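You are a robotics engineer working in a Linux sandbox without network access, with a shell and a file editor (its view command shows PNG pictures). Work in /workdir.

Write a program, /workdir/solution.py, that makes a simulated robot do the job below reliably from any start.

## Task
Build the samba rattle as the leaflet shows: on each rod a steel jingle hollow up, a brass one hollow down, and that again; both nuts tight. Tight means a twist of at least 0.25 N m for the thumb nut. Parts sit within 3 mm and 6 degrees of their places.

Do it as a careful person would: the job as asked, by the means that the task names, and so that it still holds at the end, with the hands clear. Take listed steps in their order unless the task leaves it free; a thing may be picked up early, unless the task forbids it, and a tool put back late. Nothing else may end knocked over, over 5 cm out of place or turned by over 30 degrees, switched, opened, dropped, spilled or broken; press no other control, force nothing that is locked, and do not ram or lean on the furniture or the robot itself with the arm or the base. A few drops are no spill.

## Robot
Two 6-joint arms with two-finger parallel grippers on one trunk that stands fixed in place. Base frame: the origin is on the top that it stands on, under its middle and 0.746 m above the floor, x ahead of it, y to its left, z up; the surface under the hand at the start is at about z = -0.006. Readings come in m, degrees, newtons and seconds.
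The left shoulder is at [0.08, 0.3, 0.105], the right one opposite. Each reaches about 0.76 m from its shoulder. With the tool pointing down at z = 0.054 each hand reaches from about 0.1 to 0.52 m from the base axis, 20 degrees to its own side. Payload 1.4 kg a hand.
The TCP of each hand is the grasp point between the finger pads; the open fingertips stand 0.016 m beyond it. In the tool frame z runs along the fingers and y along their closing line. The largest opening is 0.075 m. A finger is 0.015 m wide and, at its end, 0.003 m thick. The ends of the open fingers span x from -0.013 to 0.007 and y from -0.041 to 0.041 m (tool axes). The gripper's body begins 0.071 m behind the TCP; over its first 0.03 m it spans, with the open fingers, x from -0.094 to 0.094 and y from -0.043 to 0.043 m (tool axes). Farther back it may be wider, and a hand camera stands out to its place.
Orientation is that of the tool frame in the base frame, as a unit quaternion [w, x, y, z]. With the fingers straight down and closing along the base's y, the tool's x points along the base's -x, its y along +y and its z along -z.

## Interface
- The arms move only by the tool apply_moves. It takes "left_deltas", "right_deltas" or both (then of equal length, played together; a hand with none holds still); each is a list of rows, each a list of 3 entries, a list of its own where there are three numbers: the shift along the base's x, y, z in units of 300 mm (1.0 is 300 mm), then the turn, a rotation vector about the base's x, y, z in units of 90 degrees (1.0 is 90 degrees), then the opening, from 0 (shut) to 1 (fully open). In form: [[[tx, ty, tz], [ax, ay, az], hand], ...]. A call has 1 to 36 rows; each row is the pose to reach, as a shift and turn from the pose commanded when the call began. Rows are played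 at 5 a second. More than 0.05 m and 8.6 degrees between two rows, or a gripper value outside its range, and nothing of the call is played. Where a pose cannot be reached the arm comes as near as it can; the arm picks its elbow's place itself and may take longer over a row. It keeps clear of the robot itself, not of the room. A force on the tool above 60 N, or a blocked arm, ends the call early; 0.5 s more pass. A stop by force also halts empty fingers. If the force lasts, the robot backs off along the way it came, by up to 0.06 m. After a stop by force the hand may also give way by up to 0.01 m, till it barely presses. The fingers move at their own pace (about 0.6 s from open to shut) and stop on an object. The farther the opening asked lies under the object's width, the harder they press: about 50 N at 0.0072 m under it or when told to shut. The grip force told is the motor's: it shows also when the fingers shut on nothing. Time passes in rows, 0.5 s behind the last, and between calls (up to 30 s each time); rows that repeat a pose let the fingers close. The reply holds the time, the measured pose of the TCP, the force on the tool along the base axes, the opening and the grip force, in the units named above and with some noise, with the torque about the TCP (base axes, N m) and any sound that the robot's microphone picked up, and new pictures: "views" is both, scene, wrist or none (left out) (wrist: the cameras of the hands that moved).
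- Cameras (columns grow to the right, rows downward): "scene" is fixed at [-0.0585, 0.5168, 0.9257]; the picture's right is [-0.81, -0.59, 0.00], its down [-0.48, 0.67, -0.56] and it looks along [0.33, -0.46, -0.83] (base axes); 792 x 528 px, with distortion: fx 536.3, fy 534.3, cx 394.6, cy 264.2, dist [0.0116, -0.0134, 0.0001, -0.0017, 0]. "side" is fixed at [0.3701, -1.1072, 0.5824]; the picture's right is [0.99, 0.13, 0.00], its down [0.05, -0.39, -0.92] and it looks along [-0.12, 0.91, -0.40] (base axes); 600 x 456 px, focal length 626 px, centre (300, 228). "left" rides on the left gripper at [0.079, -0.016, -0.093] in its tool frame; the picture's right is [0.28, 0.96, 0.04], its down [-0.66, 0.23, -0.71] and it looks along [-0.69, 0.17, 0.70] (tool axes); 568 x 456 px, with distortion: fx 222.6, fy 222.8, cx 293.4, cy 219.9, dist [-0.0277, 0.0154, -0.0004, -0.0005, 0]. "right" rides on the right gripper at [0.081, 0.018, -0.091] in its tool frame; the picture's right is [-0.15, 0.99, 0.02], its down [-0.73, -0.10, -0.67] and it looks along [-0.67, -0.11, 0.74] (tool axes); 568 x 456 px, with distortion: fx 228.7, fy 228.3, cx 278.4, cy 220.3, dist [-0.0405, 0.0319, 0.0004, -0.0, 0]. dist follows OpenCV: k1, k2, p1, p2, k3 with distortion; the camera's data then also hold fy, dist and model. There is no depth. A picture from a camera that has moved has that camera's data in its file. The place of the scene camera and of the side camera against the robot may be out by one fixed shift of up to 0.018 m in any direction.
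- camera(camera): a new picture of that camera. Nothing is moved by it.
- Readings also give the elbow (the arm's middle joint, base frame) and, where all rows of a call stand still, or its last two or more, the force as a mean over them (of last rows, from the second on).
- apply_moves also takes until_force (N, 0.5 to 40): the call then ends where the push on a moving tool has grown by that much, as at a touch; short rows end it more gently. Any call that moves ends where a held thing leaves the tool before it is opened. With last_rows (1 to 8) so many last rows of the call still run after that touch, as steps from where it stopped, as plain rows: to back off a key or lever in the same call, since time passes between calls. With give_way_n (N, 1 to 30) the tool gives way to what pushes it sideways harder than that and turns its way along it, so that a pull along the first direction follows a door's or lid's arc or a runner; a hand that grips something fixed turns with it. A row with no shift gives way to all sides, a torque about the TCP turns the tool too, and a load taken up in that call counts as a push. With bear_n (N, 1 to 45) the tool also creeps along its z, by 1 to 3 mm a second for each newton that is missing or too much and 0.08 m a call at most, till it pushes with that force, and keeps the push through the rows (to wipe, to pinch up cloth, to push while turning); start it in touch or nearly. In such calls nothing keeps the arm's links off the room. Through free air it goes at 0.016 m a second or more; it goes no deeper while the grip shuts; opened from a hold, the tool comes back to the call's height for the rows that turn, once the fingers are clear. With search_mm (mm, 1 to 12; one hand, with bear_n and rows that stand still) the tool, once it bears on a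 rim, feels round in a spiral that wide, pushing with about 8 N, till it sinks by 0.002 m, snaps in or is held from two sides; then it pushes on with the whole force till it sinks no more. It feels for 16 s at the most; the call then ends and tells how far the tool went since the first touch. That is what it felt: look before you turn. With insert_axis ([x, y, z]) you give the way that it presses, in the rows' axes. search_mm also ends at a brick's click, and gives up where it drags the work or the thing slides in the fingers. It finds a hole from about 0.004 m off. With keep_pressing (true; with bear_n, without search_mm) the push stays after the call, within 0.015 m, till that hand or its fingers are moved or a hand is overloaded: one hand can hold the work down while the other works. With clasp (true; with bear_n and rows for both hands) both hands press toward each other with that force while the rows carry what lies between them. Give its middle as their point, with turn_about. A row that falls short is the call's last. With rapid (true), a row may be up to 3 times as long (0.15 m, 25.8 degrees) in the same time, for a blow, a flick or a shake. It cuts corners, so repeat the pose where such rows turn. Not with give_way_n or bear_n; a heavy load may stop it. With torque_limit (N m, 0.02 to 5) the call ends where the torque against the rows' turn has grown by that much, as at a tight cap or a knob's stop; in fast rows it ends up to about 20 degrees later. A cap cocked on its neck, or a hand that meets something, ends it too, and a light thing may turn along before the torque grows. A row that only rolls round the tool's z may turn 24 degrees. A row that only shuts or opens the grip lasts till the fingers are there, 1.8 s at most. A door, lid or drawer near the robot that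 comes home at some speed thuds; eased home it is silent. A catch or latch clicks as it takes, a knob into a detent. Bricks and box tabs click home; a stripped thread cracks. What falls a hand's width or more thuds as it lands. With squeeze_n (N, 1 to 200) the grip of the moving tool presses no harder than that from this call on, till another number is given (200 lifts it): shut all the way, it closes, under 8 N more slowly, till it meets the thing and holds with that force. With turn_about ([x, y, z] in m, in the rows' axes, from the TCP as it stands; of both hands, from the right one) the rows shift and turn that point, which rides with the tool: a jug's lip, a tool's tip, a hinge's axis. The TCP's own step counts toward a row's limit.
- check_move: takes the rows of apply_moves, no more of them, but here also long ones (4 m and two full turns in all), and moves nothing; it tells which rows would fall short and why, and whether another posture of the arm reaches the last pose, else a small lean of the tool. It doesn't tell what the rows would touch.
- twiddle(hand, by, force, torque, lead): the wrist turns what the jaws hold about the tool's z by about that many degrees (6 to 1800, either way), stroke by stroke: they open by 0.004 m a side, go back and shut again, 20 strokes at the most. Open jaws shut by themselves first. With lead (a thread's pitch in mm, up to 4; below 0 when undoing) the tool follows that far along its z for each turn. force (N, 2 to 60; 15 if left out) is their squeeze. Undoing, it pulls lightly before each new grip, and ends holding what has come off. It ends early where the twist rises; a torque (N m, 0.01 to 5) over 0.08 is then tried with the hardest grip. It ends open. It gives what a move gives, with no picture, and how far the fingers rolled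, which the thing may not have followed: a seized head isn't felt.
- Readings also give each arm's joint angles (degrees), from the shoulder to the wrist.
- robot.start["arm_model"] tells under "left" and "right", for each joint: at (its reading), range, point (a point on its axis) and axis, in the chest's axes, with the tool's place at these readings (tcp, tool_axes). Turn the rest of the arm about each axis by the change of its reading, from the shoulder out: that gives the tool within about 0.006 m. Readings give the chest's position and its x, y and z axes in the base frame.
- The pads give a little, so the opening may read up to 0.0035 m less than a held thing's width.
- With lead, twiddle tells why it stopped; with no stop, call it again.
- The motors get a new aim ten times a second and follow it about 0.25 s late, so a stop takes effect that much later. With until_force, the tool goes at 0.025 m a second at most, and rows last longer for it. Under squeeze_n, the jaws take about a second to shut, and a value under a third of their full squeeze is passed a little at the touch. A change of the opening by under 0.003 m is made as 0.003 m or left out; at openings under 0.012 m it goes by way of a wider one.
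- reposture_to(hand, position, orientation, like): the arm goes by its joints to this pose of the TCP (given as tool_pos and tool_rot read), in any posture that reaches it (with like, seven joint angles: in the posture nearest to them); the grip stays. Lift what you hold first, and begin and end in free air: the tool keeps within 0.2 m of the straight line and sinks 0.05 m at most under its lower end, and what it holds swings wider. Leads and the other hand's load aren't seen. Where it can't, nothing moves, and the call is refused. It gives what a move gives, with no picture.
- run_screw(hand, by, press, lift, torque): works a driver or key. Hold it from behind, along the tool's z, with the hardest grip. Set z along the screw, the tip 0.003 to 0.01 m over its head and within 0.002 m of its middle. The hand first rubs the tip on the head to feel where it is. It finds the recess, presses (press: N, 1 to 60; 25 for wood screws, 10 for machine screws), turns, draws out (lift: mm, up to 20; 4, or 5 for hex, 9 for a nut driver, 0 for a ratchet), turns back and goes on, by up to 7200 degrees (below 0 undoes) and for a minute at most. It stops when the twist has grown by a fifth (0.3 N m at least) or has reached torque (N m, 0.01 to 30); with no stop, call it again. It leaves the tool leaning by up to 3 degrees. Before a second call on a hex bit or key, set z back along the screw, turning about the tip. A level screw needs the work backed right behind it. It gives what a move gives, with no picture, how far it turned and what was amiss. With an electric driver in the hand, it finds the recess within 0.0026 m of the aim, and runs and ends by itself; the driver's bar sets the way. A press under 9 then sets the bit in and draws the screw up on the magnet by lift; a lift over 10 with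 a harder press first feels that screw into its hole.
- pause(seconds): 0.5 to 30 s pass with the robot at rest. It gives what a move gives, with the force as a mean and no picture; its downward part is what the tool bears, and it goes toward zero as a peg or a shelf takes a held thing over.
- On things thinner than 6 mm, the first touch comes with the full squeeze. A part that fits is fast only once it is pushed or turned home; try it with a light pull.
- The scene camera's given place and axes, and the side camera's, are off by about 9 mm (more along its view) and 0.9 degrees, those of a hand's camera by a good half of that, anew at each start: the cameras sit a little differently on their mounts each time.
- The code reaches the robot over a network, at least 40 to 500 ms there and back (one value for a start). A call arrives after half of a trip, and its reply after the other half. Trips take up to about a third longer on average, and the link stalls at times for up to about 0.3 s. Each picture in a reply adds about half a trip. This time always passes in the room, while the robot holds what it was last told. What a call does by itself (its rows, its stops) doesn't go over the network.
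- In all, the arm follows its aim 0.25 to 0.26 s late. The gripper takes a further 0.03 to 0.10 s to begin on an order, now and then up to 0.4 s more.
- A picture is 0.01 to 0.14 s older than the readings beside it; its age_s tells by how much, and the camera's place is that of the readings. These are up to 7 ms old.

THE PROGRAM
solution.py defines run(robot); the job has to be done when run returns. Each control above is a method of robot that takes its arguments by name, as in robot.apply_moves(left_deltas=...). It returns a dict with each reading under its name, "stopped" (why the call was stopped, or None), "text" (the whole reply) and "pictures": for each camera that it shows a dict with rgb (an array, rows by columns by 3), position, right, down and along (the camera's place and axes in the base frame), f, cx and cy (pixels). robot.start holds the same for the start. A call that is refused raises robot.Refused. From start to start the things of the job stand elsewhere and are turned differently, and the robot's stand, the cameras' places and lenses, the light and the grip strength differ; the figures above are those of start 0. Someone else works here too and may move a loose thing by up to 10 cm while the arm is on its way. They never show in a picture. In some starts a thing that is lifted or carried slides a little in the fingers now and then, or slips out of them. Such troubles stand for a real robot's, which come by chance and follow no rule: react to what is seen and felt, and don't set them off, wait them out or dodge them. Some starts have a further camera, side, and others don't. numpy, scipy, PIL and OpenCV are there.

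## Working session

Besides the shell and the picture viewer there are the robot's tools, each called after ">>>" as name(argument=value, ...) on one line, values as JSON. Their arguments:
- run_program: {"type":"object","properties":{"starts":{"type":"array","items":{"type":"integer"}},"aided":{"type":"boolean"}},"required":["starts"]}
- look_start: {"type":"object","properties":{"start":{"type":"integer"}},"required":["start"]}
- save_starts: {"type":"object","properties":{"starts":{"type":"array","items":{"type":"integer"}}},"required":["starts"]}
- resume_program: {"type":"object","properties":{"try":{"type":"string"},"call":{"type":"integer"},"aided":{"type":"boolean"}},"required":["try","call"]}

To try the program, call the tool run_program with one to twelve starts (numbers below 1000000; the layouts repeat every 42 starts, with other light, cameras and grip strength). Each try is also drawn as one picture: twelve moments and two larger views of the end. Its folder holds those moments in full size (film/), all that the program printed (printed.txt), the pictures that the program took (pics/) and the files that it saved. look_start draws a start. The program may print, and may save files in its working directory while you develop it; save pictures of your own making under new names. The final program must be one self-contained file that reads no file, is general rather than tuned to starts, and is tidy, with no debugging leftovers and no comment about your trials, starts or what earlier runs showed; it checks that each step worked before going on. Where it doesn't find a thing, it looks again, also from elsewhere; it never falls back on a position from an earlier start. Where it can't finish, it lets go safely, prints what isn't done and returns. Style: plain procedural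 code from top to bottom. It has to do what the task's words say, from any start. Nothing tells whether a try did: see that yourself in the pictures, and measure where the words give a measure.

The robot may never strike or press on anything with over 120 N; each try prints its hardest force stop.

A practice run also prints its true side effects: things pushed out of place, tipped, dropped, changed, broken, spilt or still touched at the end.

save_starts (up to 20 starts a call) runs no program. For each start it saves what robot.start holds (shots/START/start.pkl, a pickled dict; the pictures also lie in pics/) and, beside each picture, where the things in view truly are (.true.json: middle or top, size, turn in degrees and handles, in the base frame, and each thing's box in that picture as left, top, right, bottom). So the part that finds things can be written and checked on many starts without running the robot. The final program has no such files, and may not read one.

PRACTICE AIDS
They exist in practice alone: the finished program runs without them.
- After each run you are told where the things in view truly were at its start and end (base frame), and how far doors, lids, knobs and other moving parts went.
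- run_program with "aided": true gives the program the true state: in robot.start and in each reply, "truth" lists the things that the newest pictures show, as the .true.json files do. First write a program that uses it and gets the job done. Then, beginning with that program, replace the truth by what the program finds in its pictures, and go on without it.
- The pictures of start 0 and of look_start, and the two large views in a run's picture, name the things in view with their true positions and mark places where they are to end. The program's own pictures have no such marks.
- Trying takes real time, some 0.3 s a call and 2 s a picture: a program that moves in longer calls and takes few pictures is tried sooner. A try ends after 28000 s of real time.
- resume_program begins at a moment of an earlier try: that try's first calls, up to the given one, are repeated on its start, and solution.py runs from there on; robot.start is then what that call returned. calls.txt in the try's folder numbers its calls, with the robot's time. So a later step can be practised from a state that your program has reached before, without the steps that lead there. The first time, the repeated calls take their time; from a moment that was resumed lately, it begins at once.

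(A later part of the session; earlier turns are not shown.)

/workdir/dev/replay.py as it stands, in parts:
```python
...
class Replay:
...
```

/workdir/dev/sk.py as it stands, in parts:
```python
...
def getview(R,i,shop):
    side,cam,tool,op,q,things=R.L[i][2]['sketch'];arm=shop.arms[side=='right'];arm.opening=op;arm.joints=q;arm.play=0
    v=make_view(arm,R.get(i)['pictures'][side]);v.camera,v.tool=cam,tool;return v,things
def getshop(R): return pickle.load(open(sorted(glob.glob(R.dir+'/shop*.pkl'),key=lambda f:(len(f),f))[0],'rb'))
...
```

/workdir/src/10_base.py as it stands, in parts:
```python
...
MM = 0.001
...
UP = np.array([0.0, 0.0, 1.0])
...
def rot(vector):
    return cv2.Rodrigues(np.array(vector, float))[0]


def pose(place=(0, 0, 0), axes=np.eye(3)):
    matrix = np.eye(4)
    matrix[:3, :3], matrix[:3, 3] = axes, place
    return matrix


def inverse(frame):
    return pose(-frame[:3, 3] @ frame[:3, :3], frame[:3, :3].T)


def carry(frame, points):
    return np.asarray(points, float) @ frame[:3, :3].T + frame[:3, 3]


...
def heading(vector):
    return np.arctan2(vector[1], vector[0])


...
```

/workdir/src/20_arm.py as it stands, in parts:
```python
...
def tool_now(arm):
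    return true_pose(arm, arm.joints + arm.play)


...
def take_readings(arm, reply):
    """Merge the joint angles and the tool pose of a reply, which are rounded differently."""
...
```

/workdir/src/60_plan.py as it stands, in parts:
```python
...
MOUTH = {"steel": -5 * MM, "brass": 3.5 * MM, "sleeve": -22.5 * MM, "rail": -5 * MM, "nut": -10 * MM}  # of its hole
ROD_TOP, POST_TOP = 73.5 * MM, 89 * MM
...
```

```bash
cd /workdir && grep -v "nudge\|frame" runs/014_start12/notes.txt | cut -c1-160 | paste - - | sed 's/0000000000[0-9]*//; s/9999999999[0-9]*//'
```

```text
2 10 [ 0.36 -0.82 84.14] 7 [0.2, 0.3, 6.9] [-0.01, -0.09, 0.03] 23.3 54.5	3     lag6 -0.05 hand 7.17 fr 25.41 rel -18.25
4 10 [ 0.26 -1.11 84.07] 7 [-1.4, 1.8, 8.3] [-0.14, -0.25, 0.12] 23.3 54.3	5     lag6 -1.26 hand 7.01 fr 25.26 rel -18.25
6 10 [ 0.3  -1.1  83.86] 7 [-0.9, -2.5, 10.9] [-0.03, -0.28, 0.19] 23.3 54.4	7     lag6 -2.13 hand 6.52 fr 24.9 rel -18.38
8 10 [ 1.   -1.11 83.83] 5 [-2.5, -0.2, 8.2] [-0.01, -0.3, 0.2] 23.3 54.9	9     lag6 -2.31 hand 5.32 fr 23.83 rel -18.52
10 10 [ 1.29 -1.28 83.79] 4 [-1.5, -0.9, 9.1] [-0.06, -0.35, 0.31] 23.3 54.8	11     lag6 -2.56 hand 4.12 fr 22.94 rel -18.82
12 10 [ 1.25 -1.41 83.83] 3 [-1.9, -1.6, 9.6] [-0.11, -0.4, 0.31] 23.3 54.9	13     lag6 -3.01 hand 3.09 fr 22.9 rel -19.8
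14 10 [ 1.04 -1.6  83.91] 2 [-0.6, -0.9, 9.9] [-0.09, -0.36, 0.33] 23.3 54.6	15     lag6 -3.07 hand 1.63 fr 22.87 rel -21.24
16 20 [ 1.11 -1.69 83.3 ] 2 [-1.5, 2.5, 16.5] [-0.24, -0.24, 0.05] 23.3 54.5	17     lag6 -0.11 hand 1.62 fr 23.09 rel -21.46
18 20 [ 1.03 -1.47 83.08] 2 [-0.7, 0.6, 17.3] [-0.19, -0.24, 0.14] 23.3 55.0	19     lag6 -1.4 hand 1.55 fr 23.0 rel -21.45
20 20 [ 0.95 -1.2  82.85] 1 [-1.5, -0.8, 18.6] [-0.14, -0.38, 0.2] 23.3 54.7	21     lag6 -2.64 hand 1.43 fr 23.05 rel -21.61
22 20 [ 0.79 -1.37 82.81] 0 [-1.6, -2.1, 18.0] [-0.12, -0.38, 0.34] 23.3 54.4	23     lag6 -3.11 hand 0.41 fr 22.92 rel -22.51
24 20 [ 0.66 -1.7  82.89] -1 [-2.4, 0.8, 17.0] [-0.17, -0.41, 0.36] 23.3 54.3	25     lag6 -3.57 hand -0.62 fr 22.86 rel -23.48
26 20 [ 0.68 -1.78 82.84] -2 [-1.7, 0.0, 17.5] [-0.2, -0.38, 0.39] 23.3 54.7	27     lag6 -3.74 hand -1.94 fr 22.9 rel -24.84
28 20 [ 0.59 -1.6  82.84] -4 [-1.5, -0.3, 17.4] [-0.1, -0.36, 0.41] 23.3 54.7	29     lag6 -3.62 hand -3.57 fr 22.91 rel -26.48
30 30 [ 0.67 -1.69 81.62] -4 [-1.9, 1.6, 25.2] [-0.3, -0.27, 0.06] 23.3 54.8	31     lag6 -0.3 hand -3.56 fr 22.97 rel -26.53
32 30 [ 0.35 -1.18 81.27] -4 [-1.5, 1.7, 25.9] [-0.21, -0.29, 0.14] 23.3 54.0	33     lag6 -1.6 hand -3.55 fr 23.02 rel -26.57
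34 30 [-0.17 -0.13 80.8 ] -4 [-0.6, -1.6, 27.7] [-0.1, -0.21, 0.23] 23.3 54.8	35     lag6 -2.77 hand -3.74 fr 23.01 rel -26.75
36 30 [-0.29 -0.36 80.82] -4 [-2.2, -0.2, 27.0] [-0.21, -0.38, 0.37] 23.3 55.1	37     lag6 -3.59 hand -4.37 fr 22.95 rel -27.33
38 30 [-0.14 -0.29 80.75] -6 [-1.8, 0.0, 26.3] [-0.2, -0.37, 0.37] 23.3 55.1	39     lag6 -3.79 hand -5.63 fr 22.88 rel -28.52
40 30 [-0.42 -0.16 80.59] -7 [-2.1, -0.6, 27.6] [-0.2, -0.34, 0.43] 23.4 54.6	41     lag6 -3.83 hand -7.11 fr 22.89 rel -30.0
42 30 [-0.37 -0.14 80.61] -9 [-1.5, -1.3, 27.8] [-0.24, -0.33, 0.5] 23.4 54.8	43     lag6 -3.85 hand -8.58 fr 22.89 rel -31.47
44 38 [-0.55 -0.05 76.2 ] -8 [-1.9, 0.6, 33.1] [-0.28, -0.23, 0.13] 23.3 54.7	45     lag6 -0.85 hand -8.18 fr 22.98 rel -31.16
46 38 [-0.55 -0.12 76.  ] -8 [-1.1, 0.5, 32.0] [-0.29, -0.3, 0.15] 23.3 55.0	47     lag6 -2.2 hand -8.18 fr 22.96 rel -31.14
48 38 [-0.46  0.14 75.21] -9 [-1.8, -1.5, 33.4] [-0.27, -0.35, 0.25] 23.3 55.1	49     lag6 -2.96 hand -8.73 fr 23.03 rel -31.75
50 38 [-0.92  0.06 74.65] -10 [-1.1, -0.7, 31.7] [-0.29, -0.41, 0.36] 23.4 55.0	51     lag6 -3.36 hand -9.84 fr 22.96 rel -32.81
52 38 [-0.86 -0.1  74.53] -11 [-0.7, -0.2, 31.7] [-0.3, -0.42, 0.39] 23.4 55.9	53     lag6 -4.05 hand -10.6 fr 22.89 rel -33.48
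54 38 [-0.67  0.37 73.89] -12 [-1.8, -0.8, 33.6] [-0.3, -0.41, 0.43] 23.5 56.0	55     lag6 -4.2 hand -11.85 fr 22.92 rel -34.77
56 38 [-0.88  0.18 73.4 ] -13 [-2.5, 0.5, 31.1] [-0.3, -0.4, 0.46] 23.5 56.5	57     lag6 -4.27 hand -13.33 fr 22.87 rel -36.2
```

```bash
cd /workdir && sed -n '/PLAN rail/,/PLAN nut/p' runs/010_start1/notes.txt | grep -v "nudge" | cut -c1-100 | head -48;  sed -n '/^118 miss/,/PLAN rail/p' runs/010_start3/notes.txt | grep -v "nudge\|frame" | cut -c1-100 | head -50
```

```text
117 PLAN rail 0 left (0, np.float64(0.06), np.float64(0.11))
121 part [ 0.02 -0.99 -0.04 -0.25 -0.09 -0.13] 0.95
124 part [ 0.37 -1.46 -0.54  0.17  0.06  0.05] 0.9
128 gripped 31.2 52.3 [0.45 0.   7.58]
132 held [ 1.58  0.24 -0.33 -0.3  -0.22  0.4 ] 4.4 0.97
134 frame [ 2.3  -0.38  0.68 -0.02  0.   -0.29] 0.86
136 held [-2.16  0.11  0.27  0.1   0.42 -0.14] 0.6 0.91
136 miss [-0.02 -0.04 -5.03] 0.11010555629600349
145 held [-3.26  0.16  0.45  0.14  0.39 -0.17] 1.3 0.91
145 miss [-1.08  3.41  1.49] -0.05282363769290525
148 held [-0.69  0.02  0.06  0.02  0.1  -0.04] 1.3 0.92
148 miss [0.15 0.55 0.66] 0.017550399788999936
149 sunk [-0.57  1.21  1.08] [-0.5, 0.9, 0.1]
150 wiggled [-1.37  2.56  2.03] [-1.5, 0.8, 1.9]
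151 held [ 0.7  -0.05 -0.15 -0.06 -0.35  0.03] 1.1 0.94
153 held [-0.43  0.03  0.12 -0.13  0.05 -0.02] 0.8 0.93
153 miss [-0.65  6.29 -6.65] -0.46704936487886045
159 held [-0.1   0.02  0.03  0.18  0.01 -0.01] 1.0 0.92
159 miss [-0.19  0.18  1.13] -0.027705423176602066
160 sunk [ 0.33 -0.33  1.89] [0.4, 0.0, 1.7]
161 wiggled [0.93 0.26 2.28] [-1.2, 0.4, 2.1]
162 held [ 0.31 -0.01 -0.05  0.13 -0.25 -0.02] 0.7 0.94
164 held [-0.28  0.01  0.04  0.09  0.03 -0.02] 0.4 0.95
164 miss [ 0.8   4.87 -6.57] -0.25384998449970797
168 held [-0.23  0.03  0.09  0.07  0.05 -0.02] 0.7 0.92
168 miss [ 0.3  -0.01  0.29] 0.33897965430391036
170 held [-0.03  0.01  0.03  0.08  0.   -0.  ] 0.6 0.9
170 miss [ 0.37 -0.03  0.35] 0.18887401577036358
171 sunk [0.1  0.4  1.56] [-0.1, 0.0, 0.6]
172 wiggled [0.07 0.87 2.06] [-2.3, 2.2, 0.0]
173 held [ 0.06 -0.02 -0.07  0.04 -0.06 -0.  ] 1.2 0.94
175 held [ 0.14 -0.01 -0.02 -0.   -0.03  0.  ] 0.1 0.96
175 miss [ 0.69  5.01 -8.27] -0.6159922711223891
180 held [-0.24  0.02  0.06  0.02  0.04 -0.02] 0.5 0.9
180 miss [ 0.23 -0.11  0.8 ] 0.2218879681852996
181 sunk [-1.24 -0.18  2.05] [-0.5, -0.1, 0.7]
182 wiggled [-2.06  0.63  2.69] [0.2, -0.3, 3.8]
183 held [ 0.14 -0.04 -0.08 -0.22 -0.12 -0.  ] 0.8 0.93
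185 held [-0.01 -0.02 -0.02 -0.45  0.04 -0.02] 0.9 0.96
185 miss [-1.37  5.03 -6.35] -0.6633298427391562
190 held [ 0.18  0.    0.    0.16 -0.03  0.02] 0.9 0.91
190 miss [ 0.1  -0.16 -0.68] 0.12457114762026981
191 sunk [1.12 0.1  1.9 ] [-2.2, 4.2, -0.5]
192 wiggled [0.47 0.75 2.36] [-1.8, 1.7, 0.1]
193 held [ 0.11  0.   -0.02  0.05 -0.15 -0.02] 0.8 0.93
195 held [-0.36  0.02  0.08  0.03  0.06 -0.02] 0.6 0.89
195 miss [ 1.48  3.89 -5.22] -0.5320349531298867
200 held [ 0.    0.01  0.03 -0.15  0.02 -0.01] 1.1 0.91
118 miss [ -1.87   1.35 -10.52] 0.0
122 held [ 0.16 -0.08 -0.14 -0.53 -0.3   0.12] 4.9 0.69
122 miss [-0.03  0.57 -0.78] 0.0
123 sunk [0.38 1.47 2.79] [1.5, 1.2, 2.5]
124 wiggled [-0.48  0.38  3.01] [-2.3, -3.5, 0.5]
125 held [ 0.15 -0.25 -0.24 -0.17 -0.44  0.04] 4.5 0.66
127 held [ 0.17  0.02 -0.11 -0.18  0.24  0.05] 4.0 0.66
127 miss [ 0.29  1.37 -8.56] 0.0
136 held [ 0.08  0.04 -0.02 -0.07  0.09  0.02] 3.5 0.66
136 miss [ 0.99  1.47 -0.02] 0.0
138 held [ 0.1  -0.08 -0.13 -0.01  0.07  0.01] 3.8 0.69
138 miss [ 0.07  0.25 -0.37] 0.0
139 sunk [1.3  1.08 2.58] [-1.0, -1.0, 1.4]
140 wiggled [ 0.13 -0.6   2.67] [-1.5, -1.9, 1.5]
141 held [-0.12  0.08  0.15  0.3  -0.08 -0.07] 3.2 0.63
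143 held [ 0.06  0.   -0.1  -0.31 -0.24  0.07] 3.5 0.63
143 miss [ 1.58  0.71 -4.28] 0.0
152 held [ 0.16 -0.12 -0.09 -0.52 -0.04  0.14] 4.3 0.64
152 miss [ 0.35  0.24 -1.06] 0.0
153 sunk [0.76 2.25 2.42] [-1.9, -2.2, 0.6]
154 wiggled [-0.25  0.56  2.69] [-1.7, -1.6, 1.5]
155 held [-0.95  0.08  0.69  0.37  2.18 -0.09] 1.4 0.68
157 held [ 0.62 -0.06 -0.41 -0.11 -1.8   0.03] 3.3 0.66
157 miss [ 1.76  2.54 -6.07] 0.0
165 held [-0.02 -0.02  0.03  0.26 -0.24 -0.06] 3.8 0.66
165 miss [-0.17  0.03  1.34] 0.0
166 sunk [0.02 0.49 2.71] [-1.3, 0.2, 0.1]
167 wiggled [-1.   -0.98  2.64] [0.6, -0.2, 1.3]
168 held [ 0.06  0.08 -0.1   0.2   0.14 -0.04] 3.1 0.69
170 held [-0.02  0.04  0.03 -0.    0.16  0.  ] 3.8 0.66
170 miss [-0.89  1.17 -7.44] 0.0
179 held [ 0.31 -0.04 -0.28 -0.37 -0.35  0.1 ] 3.4 0.69
179 miss [1.07 3.46 1.71] 0.0
184 held [-0.01 -0.06 -0.02 -0.35 -0.11  0.1 ] 3.7 0.69
184 miss [-0.12 -0.74 -0.44] 0.0
188 held [ 0.21 -0.19 -0.14 -0.37 -0.01  0.1 ] 3.6 0.71
188 miss [0.26 0.1  0.16] 0.0
189 sunk [1.55 0.53 2.45] [-0.6, -1.7, 2.3]
190 wiggled [ 0.5  -1.18  2.4 ] [-1.3, -0.6, 2.3]
191 held [-0.52  0.09  0.41  0.54 -0.01 -0.12] 3.0 0.64
193 held [ 0.13  0.16 -0.1   0.21  0.1  -0.05] 3.2 0.69
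193 miss [ 1.68  1.26 -1.64] 0.0
202 held [-0.26  0.04  0.25  0.03  0.39  0.  ] 2.9 0.63
202 miss [-0.09  0.13  0.61] 0.0
203 sunk [-1.72  0.25  2.85] [-2.4, -2.1, 0.5]
204 wiggled [-1.55  0.02 10.74] [0.6, 1.8, 0.3]
205 held [-0.11  0.15 -0.06  0.56  0.11 -0.13] 1.7 0.63
206 down [-1.08 -0.8  17.8 ] [1.5, 3.1, 1.9]
210 PLAN rail 0 left (6, np.float64(0.01), np.float64(0.08))
```

```bash
cd /workdir && sed -n '/PLAN rail/,/PLAN nut/p' runs/010_start1/notes.txt | grep "nudge" | cut -c1-170 | sed -n 8,32p
```

```text
141 nudge [ 0.   -0.33  0.   -0.21 -0.    0.  ] [ 0.06  0.09 -0.09  0.02  0.01  0.09] [ 0.11 -0.6   0.12 -0.4   0.05  0.18]
142 nudge [ 0.   -0.3   0.   -0.15 -0.    0.  ] [ 0.02 -0.29  0.01 -0.6   0.02 -0.02] [ 0.1  -0.6   0.1  -0.36  0.05  0.16]
143 nudge [-0.   -0.    0.    0.38 -0.    0.  ] [-0.05 -0.01  0.14  0.16 -0.04 -0.07] [ 0.09 -0.54  0.09 -0.14  0.04  0.14]
144 nudge [ 0.   -0.    0.    0.14 -0.    0.  ] [-0.03 -0.02  0.02 -0.05 -0.02 -0.  ] [ 0.08 -0.49  0.08  0.05  0.04  0.13]
147 nudge [ 0.   -0.38  0.   -0.34  0.    0.  ] [ 0.04 -0.23 -0.05 -0.25 -0.04  0.01] [ 0.06 -0.63  0.07 -0.05  0.03  0.1 ]
156 nudge [0.   0.24 0.   0.   0.37 0.  ] [ 0.09  0.02  0.42 -0.29  0.63 -0.02] [ 0.04 -0.61  0.41 -0.34  0.02  0.03]
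157 nudge [ 0.   -0.    0.   -0.07 -0.21  0.  ] [ 0.17 -0.03  0.15 -0.63 -0.32  0.05] [ 0.03 -0.55  0.37 -0.3   0.02  0.02]
158 nudge [-0.  -0.   0.   0.4 -0.   0. ] [-0.08 -0.03  0.08  0.3  -0.   -0.02] [ 0.03 -0.5   0.33 -0.21  0.02  0.02]
167 nudge [-0.   -0.68  0.    0.06  0.67  0.  ] [-0.12 -0.62 -0.03  0.19  0.51 -0.11] [-0.14 -0.9   0.08  0.09  0.17 -0.08]
178 nudge [-0.   -0.    0.   -0.11  0.34  0.  ] [ 0.09  0.09 -0.09  0.12  0.39 -0.02] [ 0.   -0.57  0.05 -0.17  0.1   0.01]
179 nudge [-0.  -0.   0.  -0.1 -0.   0. ] [ 0.01 -0.01  0.01 -0.09 -0.11  0.01] [ 0.   -0.51  0.04 -0.18  0.09  0.01]
188 nudge [-0.   -0.26  0.   -0.1   0.24  0.  ] [ 0.09 -0.43  0.1  -0.34  0.32  0.03] [ 0.   -0.74  0.23 -0.3   0.06  0.01]
189 nudge [-0.    0.    0.    0.13  0.    0.  ] [ 0.06 -0.02  0.03  0.14 -0.02 -0.03] [ 0.   -0.67  0.21 -0.27  0.05  0.01]
198 nudge [-0.   -0.    0.    0.1   0.44  0.  ] [ 0.04 -0.04 -0.02  0.21  0.62 -0.01] [-0.04 -0.61 -0.11  0.06 -0.04  0.  ]
199 nudge [ 0.   -0.    0.   -0.   -0.16  0.  ] [-0.02 -0.   -0.   -0.11 -0.32  0.04] [-0.03 -0.55 -0.1   0.06 -0.04  0.  ]
208 nudge [ 0.    0.25  0.   -0.09  0.36  0.  ] [ 0.06  0.05  0.16 -0.41  0.16  0.02] [-0.03 -0.51  0.11 -0.2   0.07 -0.09]
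209 nudge [0.   0.   0.   0.17 0.28 0.  ] [-0.02 -0.06  0.02  0.16  0.1   0.02] [-0.03 -0.46  0.1  -0.18  0.25 -0.08]
210 nudge [-0.    0.    0.    0.    0.18  0.  ] [ 0.09  0.02  0.01 -0.14  0.53  0.  ] [-0.02 -0.42  0.09 -0.16  0.22 -0.07]
211 nudge [ 0.    0.    0.    0.13 -0.34  0.  ] [ 0.02 -0.02 -0.    0.14 -0.32  0.01] [-0.02 -0.37  0.08 -0.15  0.2  -0.06]
212 nudge [-0.    0.    0.    0.   -0.14  0.  ] [-0.03  0.02 -0.03 -0.04 -0.2  -0.02] [-0.02 -0.34  0.07 -0.13  0.18 -0.06]
220 nudge [-0.    0.92  0.    0.53 -0.12  0.  ] [-0.01  0.45 -0.05  0.74 -0.58  0.02] [ 0.08  0.19 -0.2   0.02 -0.11  0.21]
221 nudge [ 0.    0.5   0.   -0.1   0.43  0.  ] [ 0.04  0.98 -0.12 -0.09  0.26 -0.01] [ 0.07  0.17 -0.18  0.01  0.06  0.19]
222 nudge [ 0.   -0.42  0.    0.07  0.28  0.  ] [-0.09 -0.1   0.04  0.07  0.03  0.02] [ 0.07 -0.14 -0.16  0.01  0.31  0.17]
223 nudge [-0.   -0.4   0.    0.    0.25  0.  ] [ 0.1  -0.05  0.03 -0.02  0.66  0.11] [ 0.06 -0.5  -0.15  0.01  0.28  0.15]
224 nudge [-0.   -0.37  0.   -0.   -0.38  0.  ] [-0.01 -0.51  0.   -0.09 -0.25 -0.03] [ 0.05 -0.45 -0.13  0.01  0.15  0.14]
```

```bash
cd /workdir && python3 dev/sk.py 010_start3 3 2.4 190,60,390,280 118 188 205; cp /tmp/a.png /tmp/b.png;  python3 dev/sk.py 010_start1 3 2.4 220,100,420,320 132 136 148; python3 -c "
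import cv2,numpy as np
cv2.imwrite('/tmp/a.png',np.vstack([cv2.imread('/tmp/b.png'),cv2.imread('/tmp/a.png')]))"
```

```text
(no output)
```

View /tmp/a.png

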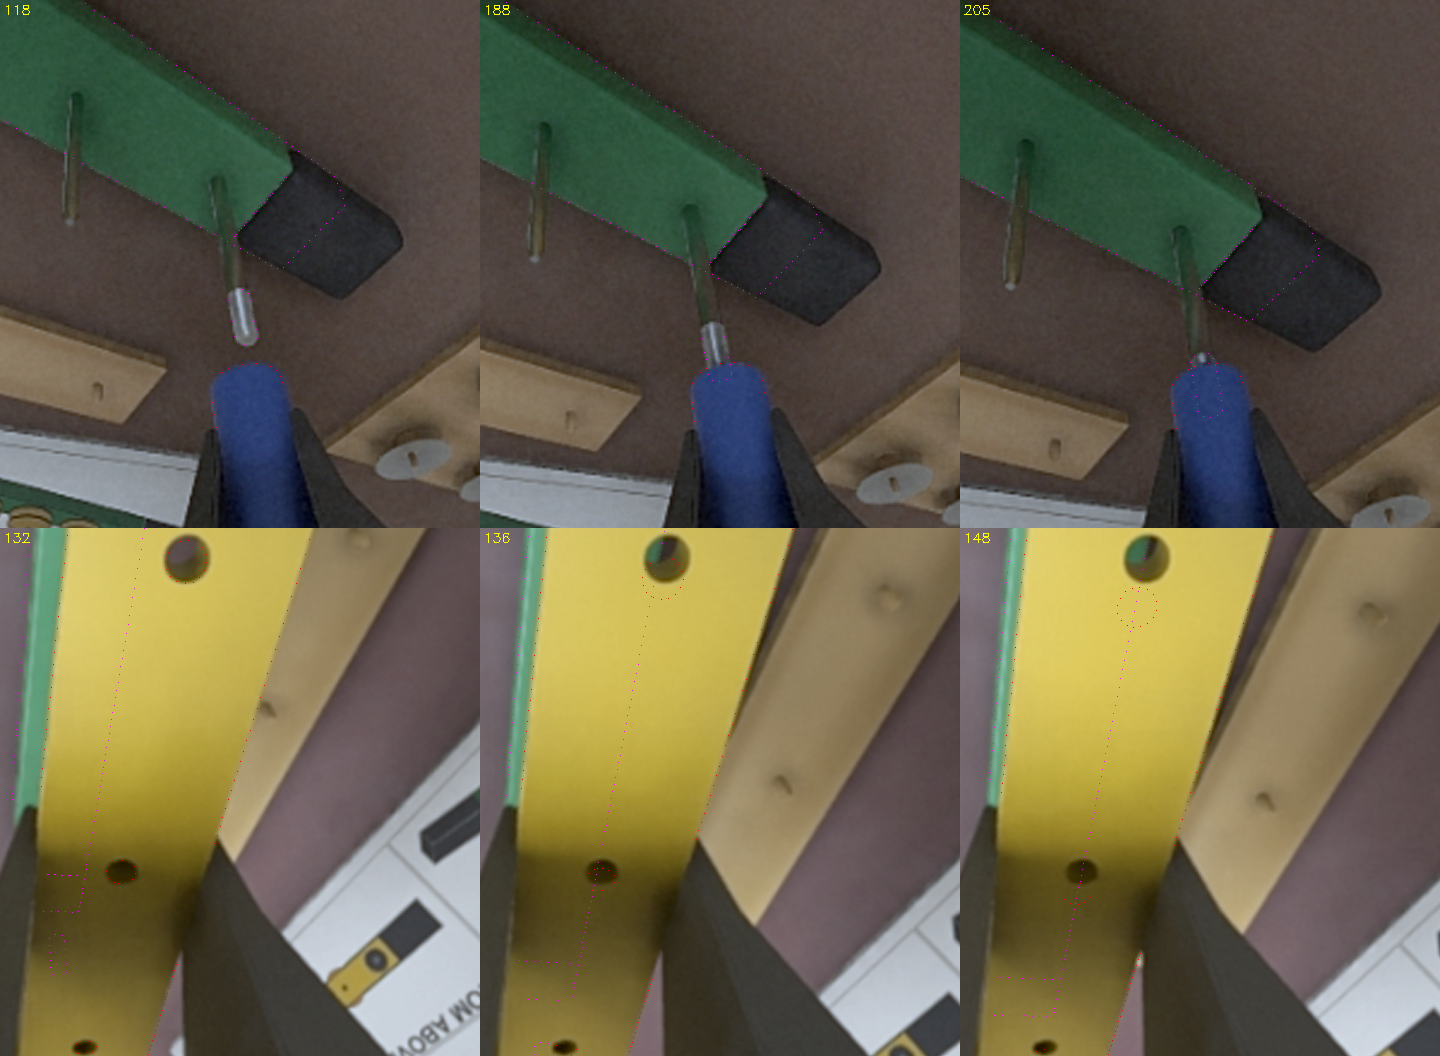

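```bash
cd /workdir && cat > dev/ins.py <<'E'
exec(open('/workdir/dev/sk.py').read().split("if __name__")[0])
import re
def cases(run):
    R=Replay(run);shop=getshop(R);f=R.dir+'/notes.txt';f=f if os.path.exists(f) else R.dir+'/printed.txt'
    for l in open(f):
        w=l.split()
        if len(w)<2: continue
        if w[1]=='PLAN': kind,x=w[2],int(w[3]);pitch=w[5];g=None
        if w[1]=='gripped': g=np.array(l.split('[')[1].strip(']\n').split(),float)*MM if float(w[3])>10 else None;gi=int(w[0])
        if w[1] in('sunk','wiggled') and g is not None:
            i=int(w[0])+1;d=float(l.split('[')[1].split(']')[0].split()[2])
            if 'sketch' in R.L[i][2]:
                v,t=getview(R,i,shop);a=v.arm;take_readings(a,R.L[gi][2]);a.play=0;T=tool_now(a)
                g0=inverse(T)@pose(axes=rot(UP*(heading(T[:3,1])-np.pi/2)));g0[:3,3]=g
                yield run,i,kind,x,pitch,d,v,t[0][1],t[1][1],g0
def offs(v,frame,part,kind,x):
    m=carry(part,UP*MOUTH[kind]);tip=carry(frame,[x*MM,0,ROD_TOP if kind in('steel','brass') else POST_TOP])
    b=heading(v.tool[:3,1])-np.pi/2
    return (m-tip)@rot(UP*b)/MM
if __name__=='__main__':
  for run in sys.argv[1:]:
    for run,i,kind,x,pitch,d,v,frame,part,g0 in cases(run):
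        print(run,i,kind,v.arm.side,pitch,'sunk',d,'fit',offs(v,frame,part,kind,x),'prior',offs(v,frame,v.tool@g0,kind,x),'framez',round(frame[2,3]/MM,1))
E
python3 dev/ins.py 008_start{0,1,3} 010_start{0,1,3,12} | sort -k3,3 -s | cut -c1-140
```

```text
008_start0 176 brass right (6, sunk 5.34 fit [ 0.82 -0.41 -6.46] prior [-0.58 -0.12 -5.04] framez -1.0
008_start0 248 brass right (12, sunk 18.48 fit [  1.09   0.64 -18.18] prior [ -0.02   0.39 -18.16] framez -0.4
008_start1 131 brass right (6, sunk 7.58 fit [ 0.7   0.98 -7.15] prior [-1.84  1.19 -5.02] framez -0.8
008_start1 181 brass right (12, sunk 7.24 fit [ 1.01 -0.27 -7.27] prior [-1.27 -0.05 -6.47] framez -1.3
008_start3 236 brass right (6, sunk 7.51 fit [-1.45  0.27 -7.03] prior [-2.01  0.29 -7.38] framez 0.8
008_start3 256 brass right (6, sunk 7.66 fit [-1.18  0.51 -8.28] prior [-1.04  0.65 -7.49] framez 0.8
010_start0 184 nut left (0, sunk 2.21 fit [-0.53  0.09 -4.58] prior [-3.84 -1.09 -1.95] framez -0.0
010_start1 268 nut left (0, sunk 3.88 fit [-0.59  0.15 -6.25] prior [-0.63 -1.51 -5.43] framez -0.2
010_start3 292 nut right (0, sunk 3.4 fit [ 0.43 -0.64 -6.94] prior [-3.08 -0.02 -3.59] framez -0.5
010_start12 185 nut left (18, sunk 5.27 fit [-1.08  0.39 -7.  ] prior [-6.16 -1.4  -3.98] framez 0.3
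008_start0 437 rail right (12, sunk 17.17 fit [ -4.86  -1.63 -19.08] prior [ -4.66  -0.22 -15.95] framez -0.2
008_start1 296 rail left (0, sunk 2.12 fit [ 1.21  0.12 -2.13] prior [-0.82 -0.45 -1.64] framez -0.2
008_start3 433 rail left (6, sunk 8.12 fit [-0.2  0.8 -8.1] prior [-6.32  0.09 -7.36] framez -0.0
010_start0 157 rail left (0, sunk 8.57 fit [-0.54 -0.08 -8.69] prior [-0.78 -0.23 -8.96] framez -0.1
010_start1 151 rail left (0, sunk 2.03 fit [ 2.1   0.88 -1.87] prior [-1.71  0.4  -1.53] framez 0.7
010_start1 162 rail left (0, sunk 2.28 fit [-0.2  -0.98 -2.23] prior [-4.24 -1.49 -1.8 ] framez 0.7
010_start1 173 rail left (0, sunk 2.06 fit [ 0.79 -0.23 -1.98] prior [-3.73 -0.75 -1.44] framez 0.7
010_start1 183 rail left (0, sunk 2.69 fit [ 0.84  1.91 -2.61] prior [-3.65  1.4  -2.13] framez 0.7
010_start1 193 rail left (0, sunk 2.36 fit [ 0.57 -0.59 -2.34] prior [-3.66 -1.12 -1.89] framez 0.7
010_start1 203 rail left (0, sunk 2.42 fit [ 2.06  2.27 -2.24] prior [-1.84  1.75 -1.84] framez 0.7
010_start1 216 rail left (0, sunk 2.47 fit [-0.8   0.79 -2.37] prior [-4.67  0.29 -1.93] framez 0.7
010_start1 230 rail left (0, sunk 1.63 fit [ 3.56  0.34 -1.46] prior [-0.02 -0.16 -1.01] framez 0.7
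010_start3 248 rail left (6, sunk 5.64 fit [ 1.32 -0.58 -5.54] prior [ 0.85 -0.66 -5.85] framez -0.0
010_start12 149 rail right (24, sunk 7.29 fit [ 4.12 -0.21 -7.4 ] prior [ 3.34  0.08 -7.31] framez 0.0
008_start0 282 sleeve left (0, sunk 9.29 fit [-1.05  0.13 -9.1 ] prior [-0.14 -0.13 -9.15] framez -0.7
008_start0 362 sleeve right (6, sunk 9.36 fit [ 0.64 -0.73 -9.29] prior [ 0.02 -0.27 -8.89] framez -0.7
008_start1 218 sleeve left (6, sunk 7.37 fit [-0.72  0.1  -7.74] prior [-1.55  0.19 -7.19] framez -0.2
008_start1 257 sleeve right (12, sunk 6.87 fit [ 0.17  0.06 -6.88] prior [-0.92  0.46 -5.77] framez -0.6
008_start3 351 sleeve right (18, sunk 11.55 fit [  0.02  -0.23 -12.05] prior [  0.28   0.17 -11.35] framez 0.9
010_start0 86 sleeve left (0, sunk 8.04 fit [-0.93 -0.2  -7.71] prior [-0.86 -0.11 -7.25] framez -0.7
010_start0 113 sleeve right (6, sunk 4.74 fit [-0.41 -0.15 -4.03] prior [-0.41  0.22 -4.41] framez -0.7
010_start1 78 sleeve left (6, sunk 7.29 fit [-0.15  0.53 -8.21] prior [-2.31  0.44 -9.77] framez 0.1
010_start1 112 sleeve right (12, sunk 5.13 fit [ 0.36 -0.25 -5.41] prior [-0.79  0.05 -4.46] framez -0.4
010_start3 125 sleeve right (18, sunk 3.01 fit [ 0.94 -0.32 -3.  ] prior [-2.84  0.54 -1.03] framez 0.7
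010_start3 141 sleeve right (18, sunk 2.67 fit [ 1.67  0.48 -2.71] prior [-1.69  1.3  -0.7 ] framez 0.4
010_start3 155 sleeve right (18, sunk 2.69 fit [ 0.27 -0.34 -2.8 ] prior [-3.2   0.33 -0.51] framez 0.3
010_start3 168 sleeve right (18, sunk 2.64 fit [ 1.51 -0.64 -2.58] prior [-1.92  0.17 -0.58] framez 0.6
010_start3 191 sleeve right (18, sunk 2.4 fit [ 1.17  0.93 -2.68] prior [-2.41  1.66 -0.66] framez 0.4
010_start3 205 sleeve right (18, sunk 10.74 fit [  2.99  -0.47 -10.67] prior [-0.56  0.27 -8.57] framez 0.4
010_start12 77 sleeve left (0, sunk 6.47 fit [ 0.02  0.11 -6.23] prior [-0.45 -0.2  -5.77] framez -0.4
010_start12 114 sleeve left (36, sunk 9.67 fit [ -0.12   0.21 -10.  ] prior [  0.39  -0.07 -10.07] framez -0.1
008_start0 116 steel left (0, sunk -4.38 fit [1.6  0.23 5.05] prior [3.38 0.36 0.7 ] framez -0.3
008_start1 71 steel left (6, sunk 0.87 fit [ 0.08 -0.19 -0.65] prior [-0.45 -0.54 -0.13] framez 0.8
008_start1 95 steel left (0, sunk 7.1 fit [ 0.26  0.37 -8.78] prior [-0.51  0.22 -9.78] framez 0.8
```

```bash
cd /workdir && sed -n '/PLAN rail/,/PLAN nut/p' runs/010_start12/notes.txt | grep -v "nudge" | cut -c1-100; python3 dev/sk.py 010_start1 1 1.2 134; cp /tmp/a.png /tmp/b.png;  python3 dev/sk.py 010_start12 1 1.2 141; python3 -c "
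import cv2,numpy as np
cv2.imwrite('/tmp/a.png',np.hstack([cv2.imread('/tmp/b.png'),cv2.imread('/tmp/a.png')]))"
```

```text
119 PLAN rail 0 right (24, np.float64(0.04), np.float64(0.0))
124 part [ 1.46 -0.69  0.19 -0.02  0.01 -0.05] 0.93
126 part [ 3.88  2.29 -0.38 -0.17  0.16 -0.04] 0.75
135 gripped 31.399999999999995 56.8 [-1.41  0.    6.9 ]
139 held [ 3.32 -0.17 -1.42 -0.3   0.26  0.1 ] 1.6 0.63
141 frame [ 0.89  0.1   0.   -0.    0.   -0.39] 0.3
143 held [ 0.01 -0.02 -0.04  0.03 -0.03  0.  ] 2.1 0.72
143 miss [ -0.04   0.82 -11.53] -0.24324291019741906
147 held [-0.    0.01  0.01  0.02 -0.   -0.01] 2.3 0.76
147 miss [-0.25 -0.13  1.03] -0.01697151666803971
148 sunk [0.15 0.29 7.29] [0.4, 0.2, 0.7]
149 held [-4.05 -0.1   1.86  0.32  0.2  -0.08] 1.2 0.75
150 down [ 0.12  1.01 21.48] [-0.5, -0.8, -0.7]
154 PLAN nut -106 left (18, np.float64(0.0), np.float64(0.0))
```

View /tmp/a.png

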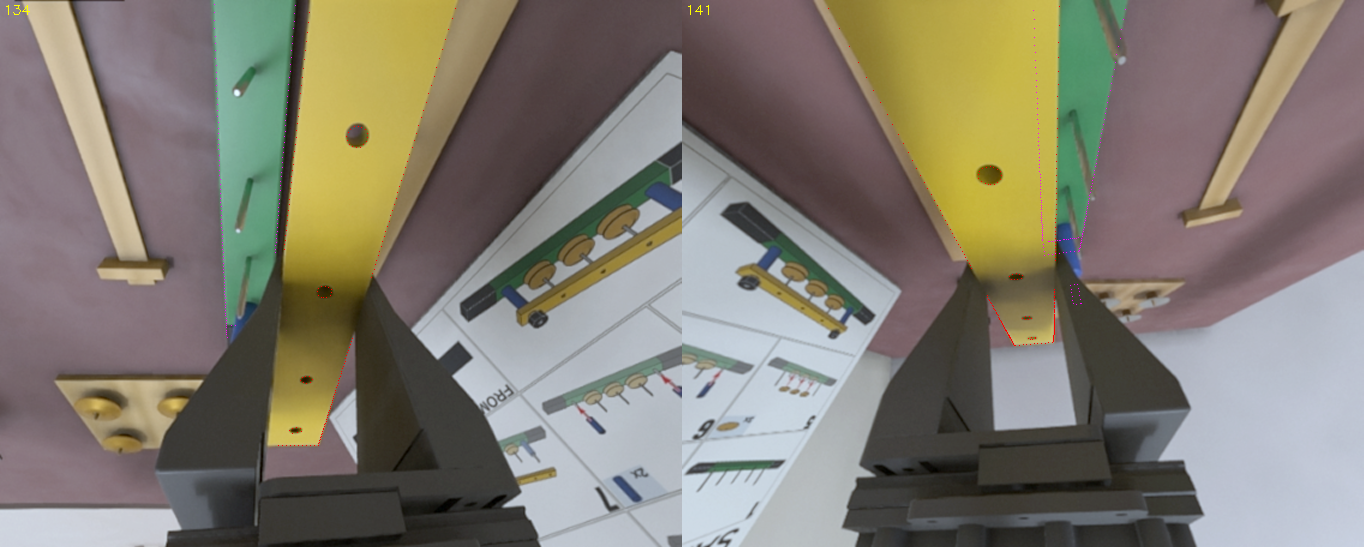

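```bash
cd /workdir && python3 dev/sk.py 013_start12 4 2.2 200,100,360,260 12 30 39 86; cp /tmp/a.png /tmp/b.png;  python3 dev/sk.py 010_start12 4 2.2 180,100,340,300 126 139 147 149; python3 -c "
import cv2,numpy as np
cv2.imwrite('/tmp/a.png',np.vstack([cv2.imread('/tmp/b.png'),cv2.imread('/tmp/a.png')]))"
```

```text
(no output)
```

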